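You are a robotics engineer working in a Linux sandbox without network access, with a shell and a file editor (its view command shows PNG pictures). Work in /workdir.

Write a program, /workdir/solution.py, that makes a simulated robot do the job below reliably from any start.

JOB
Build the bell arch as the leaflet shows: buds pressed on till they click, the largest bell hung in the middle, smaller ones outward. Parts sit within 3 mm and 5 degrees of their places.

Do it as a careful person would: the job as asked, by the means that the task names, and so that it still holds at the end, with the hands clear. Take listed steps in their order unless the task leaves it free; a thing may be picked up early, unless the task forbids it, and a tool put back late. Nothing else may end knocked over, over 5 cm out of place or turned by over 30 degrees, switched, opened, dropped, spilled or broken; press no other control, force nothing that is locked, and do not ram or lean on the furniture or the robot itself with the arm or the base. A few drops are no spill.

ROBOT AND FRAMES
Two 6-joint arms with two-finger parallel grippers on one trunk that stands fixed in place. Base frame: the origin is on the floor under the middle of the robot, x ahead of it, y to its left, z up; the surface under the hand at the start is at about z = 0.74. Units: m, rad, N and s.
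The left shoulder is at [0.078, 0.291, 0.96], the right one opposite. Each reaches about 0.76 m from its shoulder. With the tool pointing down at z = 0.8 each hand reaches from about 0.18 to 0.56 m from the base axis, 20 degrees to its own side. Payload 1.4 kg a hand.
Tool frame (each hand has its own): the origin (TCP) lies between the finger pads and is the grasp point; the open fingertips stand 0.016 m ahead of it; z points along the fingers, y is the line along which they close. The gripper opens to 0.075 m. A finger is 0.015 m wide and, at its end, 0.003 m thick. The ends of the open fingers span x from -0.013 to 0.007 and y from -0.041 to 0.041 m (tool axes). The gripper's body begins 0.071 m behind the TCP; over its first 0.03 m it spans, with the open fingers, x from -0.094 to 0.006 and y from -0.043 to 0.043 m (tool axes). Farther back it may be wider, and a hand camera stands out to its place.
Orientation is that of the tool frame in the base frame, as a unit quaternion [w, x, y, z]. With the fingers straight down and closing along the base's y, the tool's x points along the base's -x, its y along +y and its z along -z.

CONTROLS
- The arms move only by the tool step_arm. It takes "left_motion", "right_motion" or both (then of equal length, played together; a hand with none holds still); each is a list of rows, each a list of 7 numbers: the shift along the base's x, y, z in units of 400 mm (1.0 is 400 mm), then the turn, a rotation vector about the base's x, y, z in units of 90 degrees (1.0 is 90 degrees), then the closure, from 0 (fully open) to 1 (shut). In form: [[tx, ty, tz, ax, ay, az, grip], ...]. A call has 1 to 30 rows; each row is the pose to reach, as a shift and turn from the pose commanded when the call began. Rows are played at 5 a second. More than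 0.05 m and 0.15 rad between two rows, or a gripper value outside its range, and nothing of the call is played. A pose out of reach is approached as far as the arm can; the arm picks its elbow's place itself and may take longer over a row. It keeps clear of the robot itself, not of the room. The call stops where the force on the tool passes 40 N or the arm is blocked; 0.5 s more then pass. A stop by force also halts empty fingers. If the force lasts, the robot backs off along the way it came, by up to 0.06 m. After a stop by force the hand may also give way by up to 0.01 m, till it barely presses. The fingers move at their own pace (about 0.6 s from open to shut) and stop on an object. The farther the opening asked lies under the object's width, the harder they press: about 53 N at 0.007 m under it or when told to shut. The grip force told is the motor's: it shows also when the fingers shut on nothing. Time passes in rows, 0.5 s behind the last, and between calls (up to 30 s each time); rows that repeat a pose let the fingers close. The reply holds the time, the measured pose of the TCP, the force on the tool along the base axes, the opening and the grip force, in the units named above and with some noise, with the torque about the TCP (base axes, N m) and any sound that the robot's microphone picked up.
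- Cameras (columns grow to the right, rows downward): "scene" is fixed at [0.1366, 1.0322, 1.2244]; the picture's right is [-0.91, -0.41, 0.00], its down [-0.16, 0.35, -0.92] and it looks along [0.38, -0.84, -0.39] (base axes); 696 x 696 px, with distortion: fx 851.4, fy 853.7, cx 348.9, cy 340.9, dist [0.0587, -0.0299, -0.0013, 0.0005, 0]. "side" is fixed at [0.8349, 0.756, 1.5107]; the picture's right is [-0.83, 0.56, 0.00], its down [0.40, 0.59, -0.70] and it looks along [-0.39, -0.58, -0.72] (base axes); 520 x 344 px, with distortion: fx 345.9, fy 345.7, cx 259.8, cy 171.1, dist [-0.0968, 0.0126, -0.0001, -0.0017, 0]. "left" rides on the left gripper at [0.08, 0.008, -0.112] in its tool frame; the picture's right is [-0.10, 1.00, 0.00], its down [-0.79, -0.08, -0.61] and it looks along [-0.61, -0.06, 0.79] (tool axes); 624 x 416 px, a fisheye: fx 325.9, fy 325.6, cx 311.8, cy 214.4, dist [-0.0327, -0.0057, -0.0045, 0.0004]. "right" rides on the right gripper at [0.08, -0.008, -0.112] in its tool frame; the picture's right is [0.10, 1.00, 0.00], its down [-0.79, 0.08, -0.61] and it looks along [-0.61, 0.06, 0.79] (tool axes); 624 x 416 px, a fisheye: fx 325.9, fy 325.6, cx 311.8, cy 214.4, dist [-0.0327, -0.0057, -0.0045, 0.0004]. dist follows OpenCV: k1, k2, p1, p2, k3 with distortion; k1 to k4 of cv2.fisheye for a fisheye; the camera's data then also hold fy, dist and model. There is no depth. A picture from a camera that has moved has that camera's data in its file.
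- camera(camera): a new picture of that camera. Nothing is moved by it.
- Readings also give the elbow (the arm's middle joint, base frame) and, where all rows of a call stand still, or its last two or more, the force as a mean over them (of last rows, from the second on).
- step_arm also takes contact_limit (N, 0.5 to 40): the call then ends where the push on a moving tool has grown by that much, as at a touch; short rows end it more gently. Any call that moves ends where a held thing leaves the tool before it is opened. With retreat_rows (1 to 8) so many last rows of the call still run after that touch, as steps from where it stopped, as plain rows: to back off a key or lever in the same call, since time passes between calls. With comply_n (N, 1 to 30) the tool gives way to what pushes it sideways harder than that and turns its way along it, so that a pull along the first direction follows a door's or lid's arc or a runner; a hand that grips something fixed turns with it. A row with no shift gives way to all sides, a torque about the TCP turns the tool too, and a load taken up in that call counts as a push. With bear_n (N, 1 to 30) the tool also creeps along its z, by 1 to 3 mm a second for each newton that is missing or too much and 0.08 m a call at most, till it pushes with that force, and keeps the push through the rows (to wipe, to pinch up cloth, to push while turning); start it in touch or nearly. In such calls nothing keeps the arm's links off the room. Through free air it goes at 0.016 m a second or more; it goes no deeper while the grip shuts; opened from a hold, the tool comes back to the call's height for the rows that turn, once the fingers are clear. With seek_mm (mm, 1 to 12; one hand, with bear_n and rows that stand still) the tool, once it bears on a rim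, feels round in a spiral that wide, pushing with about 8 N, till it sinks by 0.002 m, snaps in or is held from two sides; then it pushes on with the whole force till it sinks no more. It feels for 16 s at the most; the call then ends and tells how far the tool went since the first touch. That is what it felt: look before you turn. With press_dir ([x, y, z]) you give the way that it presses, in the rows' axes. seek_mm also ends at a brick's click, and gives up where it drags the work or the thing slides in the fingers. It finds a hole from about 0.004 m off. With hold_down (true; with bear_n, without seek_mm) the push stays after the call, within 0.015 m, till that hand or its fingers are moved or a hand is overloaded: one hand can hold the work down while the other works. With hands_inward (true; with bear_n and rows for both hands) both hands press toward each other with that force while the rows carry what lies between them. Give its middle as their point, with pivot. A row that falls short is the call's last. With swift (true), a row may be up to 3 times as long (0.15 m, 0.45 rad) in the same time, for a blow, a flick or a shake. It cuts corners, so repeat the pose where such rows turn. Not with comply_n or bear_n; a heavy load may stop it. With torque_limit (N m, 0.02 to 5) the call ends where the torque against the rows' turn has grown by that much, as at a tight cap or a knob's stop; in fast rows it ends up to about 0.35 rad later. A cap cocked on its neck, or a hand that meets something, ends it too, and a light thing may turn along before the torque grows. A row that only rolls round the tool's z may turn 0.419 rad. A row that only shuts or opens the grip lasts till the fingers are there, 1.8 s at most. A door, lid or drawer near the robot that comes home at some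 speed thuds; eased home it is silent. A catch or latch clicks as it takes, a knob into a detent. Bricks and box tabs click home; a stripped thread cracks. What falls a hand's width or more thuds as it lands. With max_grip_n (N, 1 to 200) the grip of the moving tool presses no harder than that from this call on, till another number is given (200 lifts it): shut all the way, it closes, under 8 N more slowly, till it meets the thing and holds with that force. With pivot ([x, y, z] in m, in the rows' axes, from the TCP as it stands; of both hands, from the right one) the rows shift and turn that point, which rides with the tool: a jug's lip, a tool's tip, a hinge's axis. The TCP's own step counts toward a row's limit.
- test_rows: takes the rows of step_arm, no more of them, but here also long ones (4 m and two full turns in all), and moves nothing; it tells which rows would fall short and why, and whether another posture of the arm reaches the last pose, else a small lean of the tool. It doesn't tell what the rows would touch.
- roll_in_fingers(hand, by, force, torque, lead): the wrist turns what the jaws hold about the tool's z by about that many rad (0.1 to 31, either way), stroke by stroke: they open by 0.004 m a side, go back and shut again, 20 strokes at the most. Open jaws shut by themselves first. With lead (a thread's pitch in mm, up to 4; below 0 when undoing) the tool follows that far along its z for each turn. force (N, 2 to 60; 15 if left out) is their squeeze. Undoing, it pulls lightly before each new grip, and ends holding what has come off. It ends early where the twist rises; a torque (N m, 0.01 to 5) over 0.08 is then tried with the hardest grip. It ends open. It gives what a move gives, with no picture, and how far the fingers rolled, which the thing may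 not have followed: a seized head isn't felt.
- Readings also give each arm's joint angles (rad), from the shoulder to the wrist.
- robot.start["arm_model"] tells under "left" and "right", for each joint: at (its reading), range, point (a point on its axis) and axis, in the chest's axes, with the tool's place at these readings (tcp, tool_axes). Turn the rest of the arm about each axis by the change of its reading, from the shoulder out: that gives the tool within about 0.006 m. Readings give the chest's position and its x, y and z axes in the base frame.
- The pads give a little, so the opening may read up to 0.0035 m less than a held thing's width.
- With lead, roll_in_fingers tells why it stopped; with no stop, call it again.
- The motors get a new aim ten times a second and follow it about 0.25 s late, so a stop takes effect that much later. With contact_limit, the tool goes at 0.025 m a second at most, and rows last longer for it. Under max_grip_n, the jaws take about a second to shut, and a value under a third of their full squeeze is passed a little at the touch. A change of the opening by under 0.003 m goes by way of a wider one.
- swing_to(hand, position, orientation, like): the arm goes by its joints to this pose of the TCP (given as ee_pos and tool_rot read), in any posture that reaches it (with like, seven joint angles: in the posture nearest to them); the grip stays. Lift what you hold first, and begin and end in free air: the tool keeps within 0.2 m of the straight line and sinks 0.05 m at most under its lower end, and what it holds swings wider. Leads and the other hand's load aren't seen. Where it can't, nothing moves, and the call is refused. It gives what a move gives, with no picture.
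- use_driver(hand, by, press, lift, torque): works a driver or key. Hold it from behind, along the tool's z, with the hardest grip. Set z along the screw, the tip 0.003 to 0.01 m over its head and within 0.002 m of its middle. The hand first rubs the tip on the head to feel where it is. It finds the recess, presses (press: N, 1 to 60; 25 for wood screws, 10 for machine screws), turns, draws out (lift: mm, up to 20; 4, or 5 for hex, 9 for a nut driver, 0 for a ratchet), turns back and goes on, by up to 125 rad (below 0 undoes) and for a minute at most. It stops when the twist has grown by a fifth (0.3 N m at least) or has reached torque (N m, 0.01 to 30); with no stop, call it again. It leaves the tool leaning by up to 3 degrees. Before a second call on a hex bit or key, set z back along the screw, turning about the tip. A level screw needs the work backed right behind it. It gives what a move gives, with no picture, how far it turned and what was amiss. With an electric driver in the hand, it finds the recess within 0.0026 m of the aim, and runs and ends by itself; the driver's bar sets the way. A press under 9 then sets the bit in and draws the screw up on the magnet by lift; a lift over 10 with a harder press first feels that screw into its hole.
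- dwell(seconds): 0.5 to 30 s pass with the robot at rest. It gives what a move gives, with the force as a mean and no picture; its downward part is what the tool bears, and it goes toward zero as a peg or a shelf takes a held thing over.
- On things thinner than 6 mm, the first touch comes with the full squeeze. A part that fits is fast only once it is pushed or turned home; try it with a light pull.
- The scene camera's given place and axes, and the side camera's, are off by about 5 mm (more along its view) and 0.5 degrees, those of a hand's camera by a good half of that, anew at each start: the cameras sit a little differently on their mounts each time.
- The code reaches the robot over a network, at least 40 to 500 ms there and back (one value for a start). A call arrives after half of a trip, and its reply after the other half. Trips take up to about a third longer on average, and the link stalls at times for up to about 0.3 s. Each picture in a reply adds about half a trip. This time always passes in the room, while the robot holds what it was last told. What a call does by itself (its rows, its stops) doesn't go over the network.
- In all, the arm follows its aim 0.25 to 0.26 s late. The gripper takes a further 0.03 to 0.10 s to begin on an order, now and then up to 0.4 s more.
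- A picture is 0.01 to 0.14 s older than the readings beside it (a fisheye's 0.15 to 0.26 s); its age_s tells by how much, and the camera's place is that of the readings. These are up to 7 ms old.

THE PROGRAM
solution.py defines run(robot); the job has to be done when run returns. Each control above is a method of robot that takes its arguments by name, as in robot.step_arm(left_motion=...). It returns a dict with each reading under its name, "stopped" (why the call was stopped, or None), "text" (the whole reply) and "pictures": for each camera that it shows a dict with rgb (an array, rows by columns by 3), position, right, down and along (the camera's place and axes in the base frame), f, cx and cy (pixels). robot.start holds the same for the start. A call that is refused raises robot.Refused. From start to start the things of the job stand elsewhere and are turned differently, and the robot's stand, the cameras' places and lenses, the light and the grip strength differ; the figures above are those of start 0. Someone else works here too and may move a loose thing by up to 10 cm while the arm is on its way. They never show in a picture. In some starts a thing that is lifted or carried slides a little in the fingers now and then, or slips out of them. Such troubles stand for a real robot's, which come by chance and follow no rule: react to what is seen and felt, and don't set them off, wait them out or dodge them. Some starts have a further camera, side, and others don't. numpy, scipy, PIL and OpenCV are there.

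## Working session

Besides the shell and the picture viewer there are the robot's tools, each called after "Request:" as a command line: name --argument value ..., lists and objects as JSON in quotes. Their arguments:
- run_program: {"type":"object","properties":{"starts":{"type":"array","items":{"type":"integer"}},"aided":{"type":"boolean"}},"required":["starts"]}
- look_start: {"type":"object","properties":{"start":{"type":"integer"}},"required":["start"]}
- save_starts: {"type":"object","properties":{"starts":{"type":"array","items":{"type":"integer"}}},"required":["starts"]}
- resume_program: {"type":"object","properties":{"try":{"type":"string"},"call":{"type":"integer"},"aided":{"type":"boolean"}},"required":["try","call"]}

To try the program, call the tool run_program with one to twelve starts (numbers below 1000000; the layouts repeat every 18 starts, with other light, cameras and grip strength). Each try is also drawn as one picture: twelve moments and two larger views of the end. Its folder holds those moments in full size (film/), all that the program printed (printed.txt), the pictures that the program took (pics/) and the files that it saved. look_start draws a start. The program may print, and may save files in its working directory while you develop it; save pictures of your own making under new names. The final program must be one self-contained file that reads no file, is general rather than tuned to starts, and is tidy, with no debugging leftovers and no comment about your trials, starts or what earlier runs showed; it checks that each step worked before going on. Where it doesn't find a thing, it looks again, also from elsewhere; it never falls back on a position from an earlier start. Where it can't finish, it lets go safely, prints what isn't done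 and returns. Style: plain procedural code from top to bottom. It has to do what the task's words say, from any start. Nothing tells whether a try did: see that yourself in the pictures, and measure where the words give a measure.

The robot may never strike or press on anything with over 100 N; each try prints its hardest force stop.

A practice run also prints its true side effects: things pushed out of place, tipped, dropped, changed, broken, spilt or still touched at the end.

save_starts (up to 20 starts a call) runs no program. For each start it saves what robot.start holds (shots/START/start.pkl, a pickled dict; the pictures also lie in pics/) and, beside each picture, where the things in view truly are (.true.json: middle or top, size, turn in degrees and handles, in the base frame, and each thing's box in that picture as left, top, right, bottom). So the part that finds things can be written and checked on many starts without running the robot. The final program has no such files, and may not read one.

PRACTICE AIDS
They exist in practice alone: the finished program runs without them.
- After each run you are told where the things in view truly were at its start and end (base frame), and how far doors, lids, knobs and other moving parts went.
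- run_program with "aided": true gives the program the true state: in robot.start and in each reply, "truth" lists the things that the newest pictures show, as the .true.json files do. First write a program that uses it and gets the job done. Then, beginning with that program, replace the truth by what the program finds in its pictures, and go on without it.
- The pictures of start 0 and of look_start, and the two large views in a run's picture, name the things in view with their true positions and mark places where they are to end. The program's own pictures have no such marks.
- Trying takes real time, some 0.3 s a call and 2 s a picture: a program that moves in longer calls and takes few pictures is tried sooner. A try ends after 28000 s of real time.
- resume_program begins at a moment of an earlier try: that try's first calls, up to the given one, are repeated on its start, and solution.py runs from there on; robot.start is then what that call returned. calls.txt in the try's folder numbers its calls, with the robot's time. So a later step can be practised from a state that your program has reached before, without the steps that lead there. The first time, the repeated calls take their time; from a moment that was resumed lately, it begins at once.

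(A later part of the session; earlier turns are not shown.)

```bash
cd /workdir && cat src/40_fit.py src/50_arm.py src/60_look.py
```

```text
# ---------------------------------------------------------------- pictures and fitting shapes to them

def project(lens, points):
    """Pixels of points given in a camera's own frame."""
    x, y, z = np.moveaxis(points, -1, 0)
    k = lens["dist"]
    if lens["model"] == "fisheye":
        radius = np.hypot(x, y) + 1e-12
        angle = np.minimum(np.arctan2(radius, z), 1.4)
        scale = angle * np.polyval([k[3], k[2], k[1], k[0], 1], angle ** 2) / radius
        u, v = scale * x, scale * y
    else:
        z = np.maximum(z, np.hypot(x, y) + 1e-9)
        x, y = x / z, y / z
        square = x * x + y * y
        scale = np.polyval([k[4], k[1], k[0], 1], square)
        u = x * scale + 2 * k[2] * x * y + k[3] * (square + 2 * x * x)
        v = y * scale + k[2] * (square + 2 * y * y) + 2 * k[3] * x * y
    return np.stack([lens["f"] * u + lens["cx"], lens["fy"] * v + lens["cy"]], -1)


def pixel_ray(lens, pixel):
    """The direction, in a fisheye camera's frame, that a pixel looks along."""
    K = np.array([[lens["f"], 0, lens["cx"]], [0, lens["fy"], lens["cy"]], [0, 0, 1]])
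    return unit(np.r_[cv2.fisheye.undistortPoints(np.array([[pixel]], float), K, np.array(lens["dist"][:4], float)).ravel(), 1])


def camera_pose(picture):
    u, _, v = np.linalg.svd(np.array([picture["right"], picture["down"], picture["along"]]).T)
    return frame(u @ v, picture["position"])


def sigmoid(x):
    return 0.5 + 0.5 * np.tanh(x / 2)


def make_view(picture, cast=(1.0, 1.0, 1.0)):
    """A picture with maps of how much each pixel looks like brass, felt and wood."""
    rgb = picture["rgb"].astype(np.float32) / np.float32(cast)
    logs = np.log(cv2.GaussianBlur(rgb, (0, 0), 0.9) + 4)
    red, yellow = logs[..., 0] - logs[..., 1], logs[..., 1] - logs[..., 2]
    brass = sigmoid((yellow - 1.1 * red - 0.16) / 0.05) * sigmoid((yellow - 0.2) / 0.05)
    felt = sigmoid((-0.02 - red - yellow) / 0.04)
    wood = sigmoid((red - 0.07) / 0.03) * (1 - brass)
    rosewood = wood * sigmoid((0.8 * red - yellow) / 0.04)
    rows, columns = np.indices(red.shape)
    usable = np.zeros(red.shape, bool)
    usable[3:-3, 3:-3] = True
    if picture["model"] == "fisheye":
        usable &= (np.hypot(columns - picture["cx"], rows - picture["cy"]) < 0.97 * picture["f"]) & (rows < picture["cy"] + 0.28 * picture["f"])
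    return {"lens": {key: picture[key] for key in ("f", "fy", "cx", "cy", "dist", "model")}, "T": camera_pose(picture),
            "rgb": cv2.GaussianBlur(rgb, (0, 0), 0.5), "stuff": np.dstack([wood, brass, felt]), "rosewood": rosewood, "usable": usable}


def pick(image, pixels):
    u, v = np.moveaxis(np.round(pixels).astype(int), -1, 0)
    return image[np.clip(v, 0, image.shape[0] - 1), np.clip(u, 0, image.shape[1] - 1)]


def in_picture(view, pixels):
    return pick(view["usable"], pixels)


def pixels_of(view, points):
    return project(view["lens"], apply(inverse(view["T"]), points))


def sample(image, pixels):
    pixels = pixels.astype(np.float32)
    return cv2.remap(image, pixels[..., 0], pixels[..., 1], cv2.INTER_LINEAR, borderMode=cv2.BORDER_REPLICATE)


def outline(shape, eye):
    """Edge points of a shape as seen from eye, their outward normals and what lies inside them."""
    edges = shape["edges"]
    ray = edges[:, :3] - eye
    front_a, front_b = (ray * edges[:, 6:9]).sum(1) < 0, (ray * edges[:, 9:12]).sum(1) < 0
    stuff = np.where(front_a != front_b, edges[:, 15], np.where(front_a, edges[:, 16], -1))
    edges, ray = edges[stuff >= 0], ray[stuff >= 0]
    normal = unit(np.cross(edges[:, 3:6], ray))
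    parts = [(edges[:, :3], normal * np.sign((normal * edges[:, 12:15]).sum(1, keepdims=True) + 1e-12), stuff[stuff >= 0])]
    radius, height, out, up, stuff = shape["cones"].T
    cosine = (out * radius + up * (height - eye[2])) / (out * np.hypot(eye[0], eye[1]) + 1e-12)
    seen = np.abs(cosine) < 1
    wires = shape["wires"]
    across = np.cross(wires[:, 3:6], unit(wires[:, :3] - eye))
    broad = np.linalg.norm(across, axis=1) > 0.35
    for side in (-1, 1):
        angle = np.arctan2(eye[1], eye[0]) + side * np.arccos(cosine[seen])
        way = np.c_[np.cos(angle), np.sin(angle)]
        parts.append((np.c_[way * radius[seen, None], height[seen]], np.c_[way * out[seen, None], up[seen]], stuff[seen]))
        normal = side * unit(across[broad])
        parts.append((wires[broad, :3] + normal * wires[broad, 6:], normal, np.full(len(normal), BRASS)))
    points, normals, stuff = (np.concatenate(column) for column in zip(*parts))
    return points, normals, stuff.astype(int)


def hidden(points, shape, T, level):
    """Which points (camera frame) lie behind a shape at T: behind its core for level 2, or near it for level 1."""
    back = inverse(T)
    start = apply(back, points)
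    length = np.linalg.norm(points, axis=1)
    way = (back[:3, 3] - start) / length[:, None] + 1e-9
    a, b = (shape["low"] - start) / way, (shape["high"] - start) / way
    enter, leave = np.maximum(np.minimum(a, b).max(1), 0.003 if level == 1 else 0.0015), np.minimum(np.maximum(a, b).min(1), length)
    result = leave > enter
    if result.any():
        steps = enter[result, None] + (leave - enter)[result, None] * np.linspace(0, 1, 40) ** 1.3
        cells = np.round((start[result, None] + steps[..., None] * way[result, None] - shape["low"]) / shape["cell"]).astype(int)
        result[result] = shape["grid"][tuple(np.moveaxis(np.clip(cells, 0, np.array(shape["grid"].shape) - 1), -1, 0))].max(1) >= level
    return result


def visible_outline(view, shape, T, screens, spacing=3.0):
    """Evenly spaced outline points of a shape at T (camera frame) that the picture shows."""
    points, normals, stuff = outline(shape, inverse(T)[:3, 3])
    points, normals = apply(T, points), normals @ T[:3, :3].T
    pixels = project(view["lens"], points)
    keep = np.flatnonzero(in_picture(view, pixels) & (points[:, 2] > 0.02))
    if "grid" in shape:
        keep = keep[~hidden(points[keep], shape, T, 2)]
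    cell = np.c_[pixels[keep] // spacing, normals[keep, :2] > 0] @ [1, 1e3, 1e6, 2e6]
    keep = keep[np.sort(np.unique(cell, return_index=True)[1])]
    for other, place in screens:
        keep = keep[~hidden(points[keep], other, place, 1)]
    return points[keep], normals[keep], stuff[keep], pixels[keep]


def measure(view, shape, T, screens, reach, spacing=3.0):
    """Search the picture across each outline point, up to reach pixels, for edges of the right kind."""
    points, normals, stuff, pixels = visible_outline(view, shape, T, screens, spacing)
    if len(points) < 4:
        return None
    way = unit(project(view["lens"], points + 1e-5 * np.cross(normals, unit(points))) - pixels)
    across = way[:, ::-1] * [1, -1]
    gain = ((project(view["lens"], points + 1e-5 * normals) - pixels) * across).sum(1, keepdims=True) / 1e-5
    across, gain = across * np.sign(gain), np.abs(gain)
    steps = np.arange(-int(reach) - 3, int(reach) + 4)
    line = pixels[:, None] + steps[:, None] * across[:, None]
    rgb = sum(sample(view["rgb"], line + shift * way[:, None]) for shift in (-1.2, 0, 1.2)) / 3
    change = rgb[:, 3:-1] - rgb[:, 1:-3]
    mean = cv2.blur(rgb, (7, 1))[:, 2:-2] + 10
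    level = np.linalg.norm(mean, axis=-1)
    light = (change * mean).sum(-1) / level ** 2
    hue = np.linalg.norm(change - light[..., None] * mean, axis=-1) / level
    contrast = np.hypot(light, 2.5 * hue)
    kinds = sample(view["stuff"], line)
    inside, outside = np.maximum(kinds[:, :-4], kinds[:, 1:-3]), kinds[:, 4:]
    mirroring = 0.7 * (1 - kinds[:, :-4, FELT]) * outside[..., FELT]
    gates = [inside[..., WOOD] * (1 - 0.3 * outside[..., WOOD]), np.maximum(inside[..., BRASS] * (1 - 0.8 * outside[..., BRASS]), mirroring),
             inside[..., FELT] * (1 - outside[..., FELT]), light > 0,
             (1 - kinds[:, :-4, BRASS]) * np.where(light > 0, 1, 0.5), 0.6 * inside[..., WOOD] * outside[..., WOOD],
             (1 - inside[..., WOOD]) * outside[..., WOOD] * (light < 0)]
    gate = np.stack(gates)[stuff, np.arange(len(stuff))]
    before, here, after = ((contrast * level)[:, k:k + len(steps) - 6] for k in range(3))
    strength = (here >= before) * (here > after) * (contrast ** 2 / (contrast ** 2 + 0.12 ** 2) * (0.1 + 0.9 * gate))[:, 1:-1]
    strength *= in_picture(view, line[:, 3:-3])
    offset = steps[3:-3] + 0.5 * (before - after) / np.minimum(before - 2 * here + after, -1e-6)
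    best = np.argsort(-strength, axis=1)[:, :5]
    return {"offset": np.take_along_axis(offset, best, 1), "strength": np.take_along_axis(strength, best, 1), "stuff": stuff,
            "slope": gain * np.c_[normals, np.cross(points, normals)], "pixels": pixels, "across": across, "points": points}


def support(found, shift, width):
    """How well the edges that were found agree with the outline shifted by so many pixels."""
    return found["strength"] * np.exp(-0.5 * np.minimum(((found["offset"] - shift[..., None]) / width) ** 2, 60))


def fit(targets, place, spread, start=None, reaches=(10, 4, 2), guesses=0, spacing=3.0):
    """Find the numbers x for which the shapes, at place(x) in their cameras' frames, lie on the pictures' edges.

    targets lists (view, shape, screens), and spread says how far from zero each number is expected to lie.
    Returns x, the share of the outline that was matched, the number of outline points and x's uncertainty.
    """
    spread = np.asarray(spread, float)
    x = np.zeros(len(spread)) if start is None else np.array(start, float)
    result = {"x": x, "match": 0.0, "count": 0, "doubt": spread}
    for stage, reach in enumerate(reaches):
        poses = np.array(place(x))
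        moves = np.array([place(x + step) for step in np.diag(spread * 1e-3)]) @ inverse(poses)
        twists = np.concatenate([moves[..., :3, 3], moves[..., [2, 0, 1], [1, 2, 0]]], -1) * 1e3
        seen = [(k, measure(view, shape, poses[k], screens, reach, spacing)) for k, (view, shape, screens) in enumerate(targets)]
        seen = [(k, m) for k, m in seen if m is not None]
        if not seen:
            return dict(result, match=0.0, count=0)
        slope = np.vstack([m["slope"] @ twists[:, k].T for k, m in seen])
        found = {key: np.concatenate([m[key] for _, m in seen]) for key in ("offset", "strength", "stuff")}
        here, step, width = x / spread, np.zeros(len(x)), max(reach / 2.5, 0.8)
        if guesses and stage == 0:
            trials = np.random.default_rng(0).normal(size=(guesses, len(x)))
            trials *= np.minimum(1, 0.6 * reach / np.sqrt(((trials @ slope.T) ** 2).mean(1) + 1e-9))[:, None]
            trials[0] = 0
            width = max(reach / 5, 1.0)
            merit = np.log(0.1 + support(found, trials @ slope.T, width).sum(-1)).sum(1) - 0.5 * ((here + trials) ** 2).sum(1)
            step = trials[np.argmax(merit)]
        for width in np.geomspace(width, max(reach / 6, 0.7), 8):
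            weights = support(found, slope @ step, width)
            total = weights.sum(1)
            trust = total / (total + 0.15) / (0.5 + 0.5 * width ** 2)
            aim = (weights * found["offset"]).sum(1) / (total + 1e-30)
            stiffness = slope.T @ (trust[:, None] * slope) + np.eye(len(x))
            step = np.linalg.solve(stiffness, slope.T @ (trust * aim) - here)
        x = x + step * spread
        matched = support(found, slope @ step, 1.0).max(1)[found["stuff"] != CREASE]
        result = {"x": x, "match": float(matched.mean()) if len(matched) else 0.0, "count": len(matched),
                  "doubt": spread * np.sqrt(np.diag(np.linalg.inv(stiffness)))}
    return result


def nudged(T, x, pivot=(0.0, 0.0, 0.0)):
    """T shifted by x[:3] and turned by x[3:6] about its own point pivot, along the axes that T is given in."""
    R, centre = rotation(x[3:6]), apply(T, pivot)
    return frame(R @ T[:3, :3], centre + x[:3] + R @ (T[:3, 3] - centre))


# ---------------------------------------------------------------- driving an arm
# A joint rests short of its command by its friction, and its link lies off its reading by an offset,
# by a sag under the arm's weight and by the play of its gear. The readings are true near the ready posture.
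# Shoulder and elbow stick and then jump, so fine corrections are left to the other joints.

FRICTION, DROOP = np.array([0.33, 1.2, 1.0, 0.8, 0.7, 0.7]) * DEG, np.array([0, -0.1, -0.15, -0.2, 0, 0]) * DEG
SCATTER, RESTING_LAG = np.array([0.12, 0.35, 0.3, 0.12, 0.08, 0.15]) * DEG, FRICTION * [2, 0.75, 0.75, 2, 2, 2]
GEAR_PLAY = np.array([0.15, 0.03, 0.05, 0.06, 0.08, 0.08]) * DEG
USUAL_OFFSETS, USUAL_SAG = np.array([0, 0.21, -0.1, -0.87, 0, 0]) * DEG, np.array([0, 0.03, 0.24, 0.25, 0.8, 0]) * DEG
READY = solve_joints(frame(), frame(TOOL_DOWN, (0.24, 0, 0.02)))
ERROR_SPREAD = np.r_[np.array([0.4, 0.25, 0.5, 3, 1.2, 2.2]) * DEG, 1.3 * MM, 1.0 * MM, 0.6 * MM, 0.3 * DEG, 1.0 * DEG]
FULL_OPENING, TCP = 0.075, np.zeros(3)


def slopes(base, q, point=TCP):
    """How a point of the tool shifts and how the tool turns with each joint."""
    now, near = tool_pose(base, q), tool_pose(base, q + 1e-4 * np.eye(6))
    return np.c_[near[:, :3, :3] @ point + near[:, :3, 3] - apply(now, point), rotvec(near[:, :3, :3] @ now[:3, :3].T)].T / 1e-4


def misfit(T, aim, point=TCP):
    return np.r_[apply(aim, point) - apply(T, point), rotvec(aim[:3, :3] @ T[:3, :3].T)]


def read_joints(reply, hand):
    """The joint angles, whose own readings are coarse, refined by the reading of the tool's pose."""
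    q, s = reply[hand + "_joint angles"], SIDE[hand]
    q = np.array([-s * q[0], q[1], q[3], q[4], s * (q[5] - np.pi / 2), s * q[6]])
    T = frame(Rotation.from_quat(np.roll(reply[hand + "_tool_rot"], -1)).as_matrix(), reply[hand + "_ee_pos"])
    weights = np.repeat([12.0, 1.0], 3)
    slope = weights[:, None] * slopes(arm_base(hand), q)
    return q + np.linalg.solve(slope.T @ slope + np.eye(6), slope.T @ (weights * misfit(tool_pose(arm_base(hand), q), T)))


def with_errors(arm, errors):
    """A copy of the arm with these joint offsets, shift of the base and extra sag of the wrist."""
    shift = (tool_pose(frame(), READY) - tool_pose(frame(), READY + errors[:6]))[:3, 3] + errors[6:9] + 0.0052 * UP
    base = frame(turn(1, -1.0 * DEG), arm_base(arm.hand)[:3, 3] + shift)
    return SimpleNamespace(**dict(vars(arm), base=base, offsets=USUAL_OFFSETS + errors[:6], sag=USUAL_SAG + np.r_[0, 0, 0, errors[9:], 0]))


def new_arm(reply, hand):
    read, picture = read_joints(reply, hand), reply["pictures"][hand]
    grey = picture["rgb"][360:400, 260:360].mean((0, 1))
    mount = inverse(tool_pose(arm_base(hand), read)) @ camera_pose(picture)
    arm = SimpleNamespace(hand=hand, cast=grey / grey.mean(), mount=mount, read=read, command=read, side=np.zeros(6),
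                          asked=FULL_OPENING, opening=reply[hand + "_gripper_width"], force=np.zeros(3), heard="", held=None)
    return with_errors(arm, np.zeros(len(ERROR_SPREAD)))


def link_angles(arm, read, side):
    return read + arm.offsets + arm.sag * gravity_torques(read) - GEAR_PLAY * side


def posture(arm):
    return link_angles(arm, arm.read, arm.side)


def pose(arm):
    return tool_pose(arm.base, posture(arm))


def play_side(side, change):
    return np.clip(side + change / GEAR_PLAY, -1, 1)


def commands(arm, postures, touching):
    """The joint commands under which the links pass through these postures, none too far from the one before."""
    start, side, lag = posture(arm), arm.side, arm.command - arm.read - DROOP
    aims, before, lead = [arm.command], start, np.clip(lag, -RESTING_LAG, RESTING_LAG)
    for q in postures:
        way = np.sign(q - before) * (np.abs(q - before) > 0.02 * DEG)
        kept = (way * lag > 0.5 * FRICTION) * (1.0 if touching else np.exp(-np.abs(q - start) / (1.5 * DEG)))
        side, lead = np.where(way, way, side), np.where(way, kept * lag + (1 - kept) * way * FRICTION, lead)
        read, before = q, np.where(way, q, before)
        for _ in range(3):
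            read = read + q - link_angles(arm, read, side)
        step = misfit(*tool_pose(frame(), [aims[-1], read + DROOP + lead]))
        count = int(max(np.linalg.norm(step[:3]) / 0.046, np.linalg.norm(step[3:]) / 0.142)) + 1
        aims += list(np.linspace(aims[-1], read + DROOP + lead, count + 1)[1:])
    return np.array(aims[1:])


def motion_rows(arm, aims):
    start, T = tool_pose(frame(), arm.command), tool_pose(frame(), aims)
    return np.c_[(T[:, :3, 3] - start[:3, 3]) / 0.4, rotvec(T[:, :3, :3] @ start[:3, :3].T) / (np.pi / 2),
                 np.full(len(T), np.clip(1 - arm.asked / FULL_OPENING, 0, 1))].tolist()


def take_readings(arm, reply, aims, whole, touching):
    """Follow the joints' friction and play through the commands that were played."""
    read = read_joints(reply, arm.hand)
    if not whole:
        aims = aims[:np.argmin(np.abs(aims - read).max(1))]
    guess, run = arm.read, np.zeros(6)
    for aim in aims - DROOP:
        change = np.clip(guess, aim - FRICTION, aim + FRICTION) - guess
        guess, run = guess + change, np.where(change * run < 0, 0, run) + change
        arm.side = play_side(arm.side, change)
    travelled = np.abs(run) > 2.5 * DEG
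    arm.side = np.where(travelled, arm.side, play_side(arm.side, read - guess))
    lag = aims[-1] - read - DROOP if whole else np.zeros(6)
    if whole and not touching:
        lag = np.clip(lag + 0.2 * travelled * (np.sign(run) * FRICTION - lag), -2.5 * FRICTION, 2.5 * FRICTION)
    arm.read, arm.command, arm.opening = read, read + DROOP + lag, reply[arm.hand + "_gripper_width"]
    arm.force, arm.heard = np.array(reply[arm.hand + "_ft_force"]), arm.heard + " " + reply.get("heard", "")


def play(job, arm, postures, touching=False, **options):
    """Take the arm through these postures, one a row. False if it was stopped. When touching, it keeps up its push."""
    aims = commands(arm, postures, touching)
    for first in range(0, len(aims), 30):
        try:
            reply = job.robot.step_arm(**{arm.hand + "_motion": motion_rows(arm, aims[first:first + 30])}, **options)
        except job.robot.Refused:
            return False
        whole = not reply["stopped"] and not any(" hand " in key for key in reply)
        take_readings(arm, reply, aims[first:first + 30], whole, touching or first + 30 < len(aims))
        if not whole:
            return False
    return True


def set_fingers(job, arm, opening, **options):
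    """Open or shut the fingers and wait till they are still."""
    arm.asked = opening
    for _ in range(4):
        before = arm.opening
        play(job, arm, [posture(arm)] * 2, **options)
        if min(abs(arm.opening - before), abs(arm.opening - opening)) < 0.001:
            return


def glide(job, arm, T, step=0.008, touching=False):
    """Take the tool to T in a straight line."""
    miss = misfit(pose(arm), T)
    count = int(max(np.linalg.norm(miss[:3]), 0.2 * np.linalg.norm(miss[3:])) / step) + 1
    rows = [q for q in solve_joints(arm.base, blend(pose(arm), T, np.r_[1:count + 1, count] / count)) if joint_room(arm, q) > -0.02]
    return play(job, arm, rows or [posture(arm)], touching)


def settle(job, arm, T, tolerance, points=(TCP,), hover=None):
    """Bring some points of the tool to where they lie in T, stirring as few joints as will do.

    With hover, they are to stay about so far above, on the arc that the shoulder alone will lower them along.
    """
    for tolerance in tolerance * np.linspace(1, 2.5, 9 if tolerance < 0.001 else 4):
        q, miss, slope = posture(arm), [], []
        for point in points:
            weights, moves = np.diag([1, 1, 1, 0.03, 0.03, 0.03]), slopes(arm.base, q, point)
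            if hover:
                weights[:3, 2] = np.r_[-moves[:2, 1] / moves[2, 1], 0.1]
            miss.append(weights @ misfit(pose(arm), T, point) + 0.1 * (hover or 0) * np.eye(6)[2])
            slope.append(weights @ moves)
        if all(np.linalg.norm(part[:3]) < tolerance and np.linalg.norm(part[3:]) < max(tolerance, 0.0007) for part in miss):
            return
        miss, slope = np.concatenate(miss), np.vstack(slope)
        best, change = np.linalg.norm(miss), None
        for joints in (list(some) for count in range(1, 7) for some in combinations(range(6), count)):
            steps = np.linalg.solve(slope[:, joints].T @ slope[:, joints] + 1e-5 * np.eye(len(joints)), slope[:, joints].T @ miss)
            left = np.linalg.norm(np.r_[miss - slope[:, joints] @ steps, 0.6 * (np.linalg.norm(slope, axis=0) * SCATTER)[joints]])
            if left < best:
                best, change = left, np.eye(6)[:, joints] @ steps
        if change is None or not play(job, arm, timed(arm, [q, q + change], 0.5)):
            return


def height_over(arm, T, points):
    """How far the highest of some points of the tool is above where it lies in T."""
    return (apply(pose(arm), points) - apply(T, points))[:, 2].max()


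def sink(job, arm, point, by):
    """Lower a point of the tool by the shoulder alone."""
    q = posture(arm)
    change = -np.eye(6)[1] * by / slopes(arm.base, q, point)[2, 1]
    return play(job, arm, q + np.array([0.3, 0.55, 0.8, 1, 1])[:, None] * change, touching=True)


# ---------------------------------------------------------------- looking, and finding the arms' errors

def other_arm(job, arm):
    return job.arms[HANDS[1 - HANDS.index(arm.hand)]]


def finger_places(mount, opening):
    return [inverse(mount) @ frame(p=(0, side * opening / 2, 0)) for side in (1, -1)]


def hand_view(job, arm, picture):
    """A hand's picture with the camera's true pose, the fingers that screen it, and the other arm masked out."""
    view = make_view(picture, arm.cast)
    view.update(hand=arm.hand, read=arm.read, side=arm.side, opening=arm.opening, T=pose(arm) @ arm.mount)
    view["fingers"] = list(zip((job.shapes["finger_a"], job.shapes["finger_b"]), finger_places(arm.mount, arm.opening)))
    other = other_arm(job, arm)
    centres, radii = arm_balls(other, posture(other)[None], other.opening)
    mask = view["usable"].astype(np.uint8)
    for centre, radius in zip(apply(inverse(view["T"]), centres[0]), radii):
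        if centre[2] > 0:
            size = 1.15 * picture["f"] * (radius + 0.008) / np.linalg.norm(centre)
            cv2.circle(mask, tuple(project(view["lens"], centre).astype(int).tolist()), int(size), 0, -1)
    view["usable"] = mask > 0
    for shape, T in view["fingers"]:
        cv2.fillConvexPoly(mask, cv2.convexHull(project(view["lens"], apply(T, shape["edges"][:, :3])).astype(np.int32)), 0)
    view["clear"] = cv2.erode(mask, np.ones((7, 7), np.uint8)) > 0
    return view


def take_view(job, arm):
    return hand_view(job, arm, job.robot.camera(camera=arm.hand)["pictures"][arm.hand])


def calibrate_mount(job, arm, views):
    """Where the camera sits on the hand, from the outline of the fingers."""
    targets = [(view, shape, []) for view in views for shape, _ in view["fingers"]]
    found = fit(targets, lambda x: [T for view in views for T in finger_places(nudged(arm.mount, x), view["opening"])],
                [0.003] * 3 + [0.005] * 3, reaches=(18, 8, 4, 2, 2), guesses=400)
    arm.mount = nudged(arm.mount, found["x"])
    for view in views:
        view["fingers"] = [(shape, T) for (shape, _), T in zip(view["fingers"], finger_places(arm.mount, view["opening"]))]


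GROUND_LOW, GROUND_CELL, GROUND_CELLS = np.array([0.1, -0.6]), 0.004, (190, 390)


def ground_points(height):
    x, y = GROUND_LOW[:, None, None] + GROUND_CELL * np.indices(GROUND_CELLS)
    return np.stack([x, y, np.broadcast_to(height, x.shape)], -1)


def votes(views, points, value):
    """The mean of value(view) at these points over the views that show them, nearer views counting more, and its weight."""
    total, weight = np.zeros(points.shape[:-1]), np.zeros(points.shape[:-1])
    for view in views:
        pixels = pixels_of(view, points)
        share = pick(view["clear"], pixels) * np.minimum(0.4 / np.linalg.norm(points - view["T"][:3, 3], axis=-1), 1.0) ** 3
        total, weight = total + share * pick(value(view), pixels), weight + share
    return total / (weight + 0.05), weight


def best_rectangles(image, half, yaws, border=0.02):
    """For each yaw, the score and place of the rectangle that stands out most from its border in a ground map."""
    reach = int((np.hypot(*half) + border) / GROUND_CELL) + 2
    cells = np.moveaxis(np.indices((2 * reach + 1,) * 2) - reach, 0, -1) * GROUND_CELL
    results = []
    for yaw in yaws:
        out = (np.abs(cells @ turn(2, yaw)[:2, :2]) - half).max(-1)
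        inside, ring = out < 0, (out >= 0) & (out < border)
        score = cv2.filter2D(image.astype(np.float32), -1, (inside / inside.sum() - ring / ring.sum()).astype(np.float32),
                             borderType=cv2.BORDER_CONSTANT)
        spot = np.array(np.unravel_index(np.argmax(score), score.shape))
        results.append((score.max(), *(GROUND_LOW + GROUND_CELL * spot), yaw))
    return sorted(results, reverse=True)


def calibrate_arms(job, views):
    """The board's place and both arms' errors, from the outline of the felt in all views."""
    felt, _ = votes(views, ground_points(FELT_TOP), lambda view: view["stuff"][..., FELT])
    _, x0, y0, yaw0 = best_rectangles(felt, np.array(FELT_HALF) * MM, np.arange(-30, 31, 3) * DEG, 0.04)[0]

    def arms(x):
        return {hand: with_errors(job.arms[hand], errors) for hand, errors in zip(HANDS, x[3:].reshape(2, -1))}

    def cameras(arms):
        return np.array([tool_pose(arm.base, link_angles(arm, view["read"], view["side"])) @ arm.mount
                         for view in views for arm in [arms[view["hand"]]]])

    def board(x):
        return flat_frame(x0 + x[0], y0 + x[1], FELT_TOP, yaw0 + x[2])

    targets = [(view, job.shapes["board"], view["fingers"]) for view in views]
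    found = fit(targets, lambda x: inverse(cameras(arms(x))) @ board(x), 0.3 * np.r_[0.03, 0.03, 0.1, ERROR_SPREAD, ERROR_SPREAD],
                reaches=(60, 40, 20, 10, 5, 3), spacing=8.0)
    job.arms, job.board = arms(found["x"]), board(found["x"])
    for view, T in zip(views, cameras(job.arms)):
        view["T"] = T
    return found["match"]
```

```bash
cd /workdir && cat src/65_find.py
```

```text
# ---------------------------------------------------------------- finding the things

KIT = {"plinth": 1, "lintel": 1, "post": 2, "bud": 2, "large": 1, "medium": 2, "small": 2, "tiny": 2}
MIDDLE = {"plinth": 20, "lintel": 15, "post": 80, "bud": 15, "large": 18, "medium": 15, "small": 13, "tiny": 11, "leaflet": 0}


def new_thing(kind, T):
    return SimpleNamespace(kind=kind, T=T, placed=False, match=0.0, moves=0)


def things_of(job, kind):
    return [thing for thing in job.things if thing.kind == kind]


def others(job, *some):
    return [thing for thing in job.things if not any(thing is one for one in some)]


def middle_of(thing):
    return apply(thing.T, MIDDLE[thing.kind] * MM * UP)


def on_board(job, points, margin=0.0):
    return np.all(np.abs(apply(inverse(job.board), points)[..., :2]) < np.array(FELT_HALF) * MM + 0.005 + margin, -1)


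def ground_height(job, points):
    height = np.where(on_board(job, points), FELT_TOP, TABLE_TOP)
    for plinth in things_of(job, "plinth"):
        over = np.all(np.abs(apply(inverse(plinth.T), points)[..., :2]) < np.array(PLINTH_TOP) * MM / 2, -1)
        height = np.where(over, plinth.T[2, 3] + 0.035, height)
    return height


def screens(job, view, thing):
    """The fingers, the robot's stand and the other things, in the camera's frame."""
    back = inverse(view["T"])
    return view["fingers"] + [(job.shapes["stand"], back)] + [(job.shapes[other.kind], back @ other.T) for other in others(job, thing)]


def best_views(views, point, count):
    """Near views from differing directions that have this point in their clear part."""
    showing, chosen = [view for view in views if pick(view["clear"], pixels_of(view, point))], []

    def cost(view):
        ray = view["T"][:3, 3] - point
        likeness = max([unit(ray) @ unit(other["T"][:3, 3] - point) for other in chosen] + [0.8])
        return np.linalg.norm(ray) + likeness

    while showing and len(chosen) < count:
        chosen.append(showing.pop(int(np.argmin([cost(view) for view in showing]))))
    return chosen


def match_shape(job, thing, T, views, spread, reaches=(8, 4, 2), guesses=0, spacing=3.0):
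    """Fit a thing's pose to some views, starting from T. Each view's aim may be a little off."""
    pivot = MIDDLE[thing.kind] * MM * UP
    backs = [inverse(view["T"]) for view in views]
    wobble = [0.003] * 2 * len(views) if len(views) > 1 else []

    def place(x):
        moved, aims = nudged(T, x, pivot), np.r_[x[6:], 0, 0].reshape(-1, 2)
        return [frame(turn(0, a) @ turn(1, b)) @ back @ moved for back, (a, b) in zip(backs, aims)]

    targets = [(view, job.shapes[thing.kind], screens(job, view, thing)) for view in views]
    found = fit(targets, place, np.r_[spread, wobble], reaches=reaches, guesses=guesses, spacing=spacing)
    return dict(found, T=nudged(T, found["x"], pivot), kind=thing.kind)


def best_match(tries):
    return max(tries, key=lambda found: found["match"], default=None)


def find_leaflet(job, views):
    points = ground_points(TABLE_TOP + 0.01)
    paper, _ = votes(views, points, lambda view: (1 - view["stuff"][..., WOOD]) * (view["rgb"][..., 2] > 0.6 * np.percentile(view["rgb"][..., 2], 97)))
    paper *= ~on_board(job, points, 0.01) & (points[..., 0] > job.board[0, 3]) & on_board(job, points, 0.25)
    front = (paper > 0.3) * (np.cumsum(paper > 0.3, 0) * GROUND_CELL < 0.05)
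    leaflet, tries = new_thing("leaflet", None), []
    for _, x, y, yaw in best_rectangles(front, np.array([0.025, LEAFLET[0] * MM / 2]), np.arange(-30, 31, 5) * DEG, 0.05)[:4]:
        T = flat_frame(x, y, TABLE_TOP, yaw) @ frame(p=(-0.025, 0, 0))
        facing = [view for view in views if view["T"][0, 3] < T[0, 3]]
        tries.append(match_shape(job, leaflet, T, facing, [0.03, 0.04, 1e-4, 1e-4, 1e-4, 0.1], (40, 20, 8, 4), 300, 8.0))
    leaflet.T = max(tries, key=lambda found: found["match"] * found["count"])["T"]
    job.things.append(leaflet)


def find_long_thing(job, views, kind):
    """The plinth or the lintel, from a bar of rosewood in the ground map."""
    half, height, stances = {"plinth": ((0.056, 0.2), 0.778, [frame()]),
                             "lintel": ((0.016, 0.19), 0.778, [frame(p=(0, 0, 0.006)), frame(turn(1, np.pi / 2), (-0.011, 0, 0.011))])}[kind]
    points = ground_points(height)
    wood, _ = votes(views, points, lambda view: view["rosewood"])
    for other in job.things:
        if other.kind in ("plinth", "leaflet"):
            local, shape = apply(inverse(other.T), points)[..., :2], job.shapes[other.kind]
            wood[np.all((local > shape["low"][:2]) & (local < shape["high"][:2]), -1)] = 0
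    thing, tries = new_thing(kind, None), []
    for _, x, y, yaw in best_rectangles(wood, np.array(half), np.arange(0, 180, 3) * DEG, 0.015)[:2]:
        near = sorted(views, key=lambda view: np.linalg.norm(view["T"][:2, 3] - (x - 0.1, y)))[:7]
        for T in (flat_frame(x, y, FELT_TOP, yaw + flip) @ stance for flip in (0, np.pi) for stance in stances):
            spread = [0.008, 0.01, 0.004] + list(0.04 * np.abs(T[:3, 0]) + 0.04 * np.abs(T[:3, 1]) + 0.03 * UP)
            tries.append(match_shape(job, thing, T, near, spread, (14, 8, 4, 2), 200, 5.0))
    for shift in 0.007 * circle(1, 4)[0]:
        T = best_match(tries)["T"] @ frame(p=shift)
        tries.append(match_shape(job, thing, T, near, [0.003] * 3 + [0.01] * 3, (4, 3, 2), 0, 5.0))
    if best_match(tries)["match"] > 0.4:
        add_thing(job, best_match(tries))


def without_known_wood(job, view):
    """The view with the wooden things that are known already taken out of its clear part."""
    wood = np.zeros(view["clear"].shape, np.uint8)
    for thing in things_of(job, "plinth") + things_of(job, "lintel") + things_of(job, "post"):
        skin = job.shapes[thing.kind]["skin"]
        for piece in (skin[np.abs(skin[:, 1] - y) < 0.06] for y in np.unique(np.round(skin[:, 1], 1))):
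            cv2.fillConvexPoly(wood, cv2.convexHull(pixels_of(view, apply(thing.T, piece)).astype(np.int32)), 1)
    return dict(view, clear=view["clear"] & ((wood == 0) | (view["stuff"][..., BRASS] > 0.5)))


def find_standing_posts(job, views):
    """Posts on their pegs, from slim columns of rosewood."""
    points = np.array([ground_points(height) for height in (0.795, 0.82, 0.845)])
    wood = votes([without_known_wood(job, view) for view in views], points, lambda view: view["rosewood"])[0]
    column = np.sort([cv2.GaussianBlur(layer, (0, 0), 1.5) - 0.8 * cv2.blur(layer, (15, 15)) for layer in wood], 0)[:2].mean(0)
    column *= on_board(job, points[0], 0.3)
    for _ in range(8):
        spot = points[0][np.unravel_index(np.argmax(column), column.shape)]
        column[np.linalg.norm(points[0] - spot, axis=-1) < 0.025] = 0
        T = flat_frame(*spot[:2], ground_height(job, spot), 0.0)
        near = best_views(views, apply(T, 0.08 * UP), 4)
        if near and "post" in missing(job):
            found = match_shape(job, new_thing("post", None), T, near, resting_spread(T, 0.008), (12, 6, 3, 2), 100)
            if found["match"] > 0.45 and found["count"] > 60:
                add_thing(job, found)


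def stances_of(kind):
    """Ways in which a small thing may stand, lie or lean, with a cost for the rarer ones."""
    lying = 105 if kind in BELLS else 90
    step = 5 if kind == "post" else 15
    tilts = [(0, 0.0)] + [(tilt, 0.25) for tilt in (35, 50, 65, 78, 130)] + [(lying, 0.0)]
    turns = [(turn(2, yaw) @ turn(1, tilt * DEG), cost) for tilt, cost in tilts for yaw in np.arange(0, 360 if tilt else 1, step) * DEG]
    return np.array([R for R, _ in turns]), np.array([cost for _, cost in turns])


def rough_poses(job, views, kind, eye, ray):
    """The poses with their brass on this ray whose volume the views fill best with the right colour."""
    shape, (R, cost) = job.shapes[kind], stances_of(kind)
    brass = (np.mean(POST_BAND) if kind == "post" else MIDDLE[kind] + 2) * MM * UP
    above = ((brass - shape["skin"]) @ R[:, 2].T).max(0)
    poses, costs = [], []
    for ground in (TABLE_TOP, FELT_TOP, FELT_TOP + 0.035):
        spot = eye + ray * ((ground + above - eye[2]) / ray[2])[:, None]
        spot += (0.011 if kind == "post" else 0.0) * unit(ray * [1, 1, 0]) * np.abs(R[:, 2, 2:])
        beside = spot[:, None] + 0.012 * circle(1, 4)[0]
        keep = np.any(np.abs(ground_height(job, beside) - ground) < 0.01, 1)
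        poses.append(frame(R, spot - R @ brass)[keep])
        costs.append(cost[keep])
    poses, costs = np.concatenate(poses), np.concatenate(costs)
    if not len(poses):
        return []
    points = shape["core"] @ poses[:, :3, :3].transpose(0, 2, 1) + poses[:, None, :3, 3]
    if kind == "post":
        flanks = points + 0.022 * unit(np.cross(poses[:, None, :3, 2], ray)) * np.sign(shape["core"][:, :1])
        score = (votes(views, points, lambda view: view["rosewood"])[0] - votes(views, flanks, lambda view: view["rosewood"])[0]).mean(1)
    else:
        filled, weight = votes(views, points, lambda view: view["stuff"][..., BRASS])
        score = ((2 * filled - 1) * np.minimum(weight / 0.2, 1)).mean(1)
    score, standing = score - 0.3 * costs, poses[:, 2, 2] > 0.99
    best = [np.flatnonzero(group)[np.argmax(score[group])] for group in (standing, ~standing & (costs == 0), costs > 0) if group.any()]
    return [(score[k] * shape["area"], kind, poses[k]) for k in best if score[k] > 0.05]


def resting_spread(T, shift, yaw=0.2):
    """How far a resting thing's pose may be off: one that stands can hardly tilt."""
    tilt = 0.008 if T[2, 2] > 0.99 else 0.12
    return [shift, shift, 0.002, tilt, tilt, yaw]


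def settled_match(job, thing, T, views, shift, reaches, guesses):
    """Fit a thing that rests on something. Poses in which it could not rest by itself count for less."""
    found = match_shape(job, thing, T, views, resting_spread(T, shift), reaches, guesses)
    T = found["T"]
    if 0.95 < T[2, 2] < 0.995:
        upright = nudged(T, np.r_[0, 0, 0, np.cross(T[:3, 2], UP)], MIDDLE[thing.kind] * MM * UP)
        return best_match([dict(found, match=found["match"] - 0.05), match_shape(job, thing, upright, views, resting_spread(upright, shift), reaches)])
    return dict(found, match=found["match"] - 0.04 * (not (T[2, 2] > 0.99 or -0.35 < T[2, 2] < 0.1)))


def turn_ring(job, thing, found, views):
    """Try a bell's ring in all directions and keep the best."""
    turned = [found["T"] @ frame(turn(2, yaw)) for yaw in np.arange(0, 180, 30) * DEG]
    return best_match([settled_match(job, thing, T, views, 0.002, (4, 2, 2), 0) for T in turned])


def identify(job, views, view, pixel, kinds):
    """The small thing that best explains a patch of brass at this pixel, or None."""
    eye, ray = view["T"][:3, 3], view["T"][:3, :3] @ pixel_ray(view["lens"], pixel)
    spot = eye + ray * (FELT_TOP + 0.01 - eye[2]) / ray[2]
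    near = [view] + [other for other in best_views(views, spot, 4) if other is not view][:3]
    rough = sorted((guess for kind in kinds for guess in rough_poses(job, near, kind, eye, ray)), key=lambda guess: -guess[0])
    rough = [guess for guess in rough if guess[1] != "post"][:7] + [guess for guess in rough if guess[1] == "post"]
    tries = [settled_match(job, new_thing(kind, None), T, near, 0.005, (10, 5, 3, 2), 100) for _, kind, T in rough]
    tries = sorted((found for found in tries if found["count"] > 25), key=lambda found: -found["match"])[:2]
    tries = [turn_ring(job, new_thing(found["kind"], None), found, near) if found["kind"] in BELLS and found["match"] > 0.3 else found
             for found in tries]
    return best_match(tries)


def brass_patches(job, view):
    """Middles and sizes (square mm) of the patches of brass that may lie on the table."""
    count, _, stats, middles = cv2.connectedComponentsWithStats(((view["stuff"][..., BRASS] > 0.5) & view["clear"]).astype(np.uint8))
    for pixel, area in zip(middles[1:], stats[1:, cv2.CC_STAT_AREA]):
        ray = view["T"][:3, :3] @ pixel_ray(view["lens"], pixel)
        distance = (FELT_TOP + 0.01 - view["T"][2, 3]) / min(ray[2], -1e-3)
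        size = area * (distance / view["lens"]["f"] / MM) ** 2
        spot = view["T"][:3, 3] + distance * ray
        if area > 12 and 50 < size < 4000 and distance < 0.75 and on_board(job, spot, 0.3):
            yield distance, pixel, spot


def explained(job, view, spot):
    """Whether a known thing lies on the way from the camera to this spot."""
    point = apply(inverse(view["T"]), spot)[None]
    return any(hidden(point * (1.0 if thing.kind == "leaflet" else 1.12), job.shapes[thing.kind], inverse(view["T"]) @ thing.T, 1)[0]
               for thing in job.things if thing.kind != "plinth")


def missing(job):
    return [kind for kind, count in KIT.items() if len(things_of(job, kind)) < count]


def add_thing(job, found):
    thing = new_thing(found["kind"], found["T"])
    thing.match = found["match"]
    apart = all(np.linalg.norm(middle_of(other) - middle_of(thing)) > 0.02 for other in job.things)
    x, y, z = apply(inverse(things_of(job, "leaflet")[0].T), middle_of(thing)) / MM
    printed = abs(y) < LEAFLET[0] / 2 and x > z * LEAFLET[1] / LEAFLET[2] - 6
    if apart and not printed and thing.kind in missing(job):
        job.things.append(thing)


def find_things(job, views):
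    """Add to the known things those of the missing ones that these views show."""
    for kind in ("plinth", "lintel"):
        if kind in missing(job):
            find_long_thing(job, views, kind)
    if "post" in missing(job):
        find_standing_posts(job, views)
    views = [without_known_wood(job, view) for view in views]
    patches = sorted(((*patch, view) for view in views for patch in brass_patches(job, view)), key=lambda patch: patch[0])
    doubtful = []
    for _, pixel, spot, view in patches:
        if set(missing(job)) - {"plinth", "lintel"} and not explained(job, view, spot):
            found = identify(job, views, view, pixel, list(KIT)[2:])
            if found and found["match"] > 0.5:
                add_thing(job, found)
            elif found and found["match"] > (0.3 if found["kind"] == "post" else 0.38):
                doubtful.append(found)
    for found in sorted(doubtful, key=lambda found: -found["match"]):
        add_thing(job, found)
```

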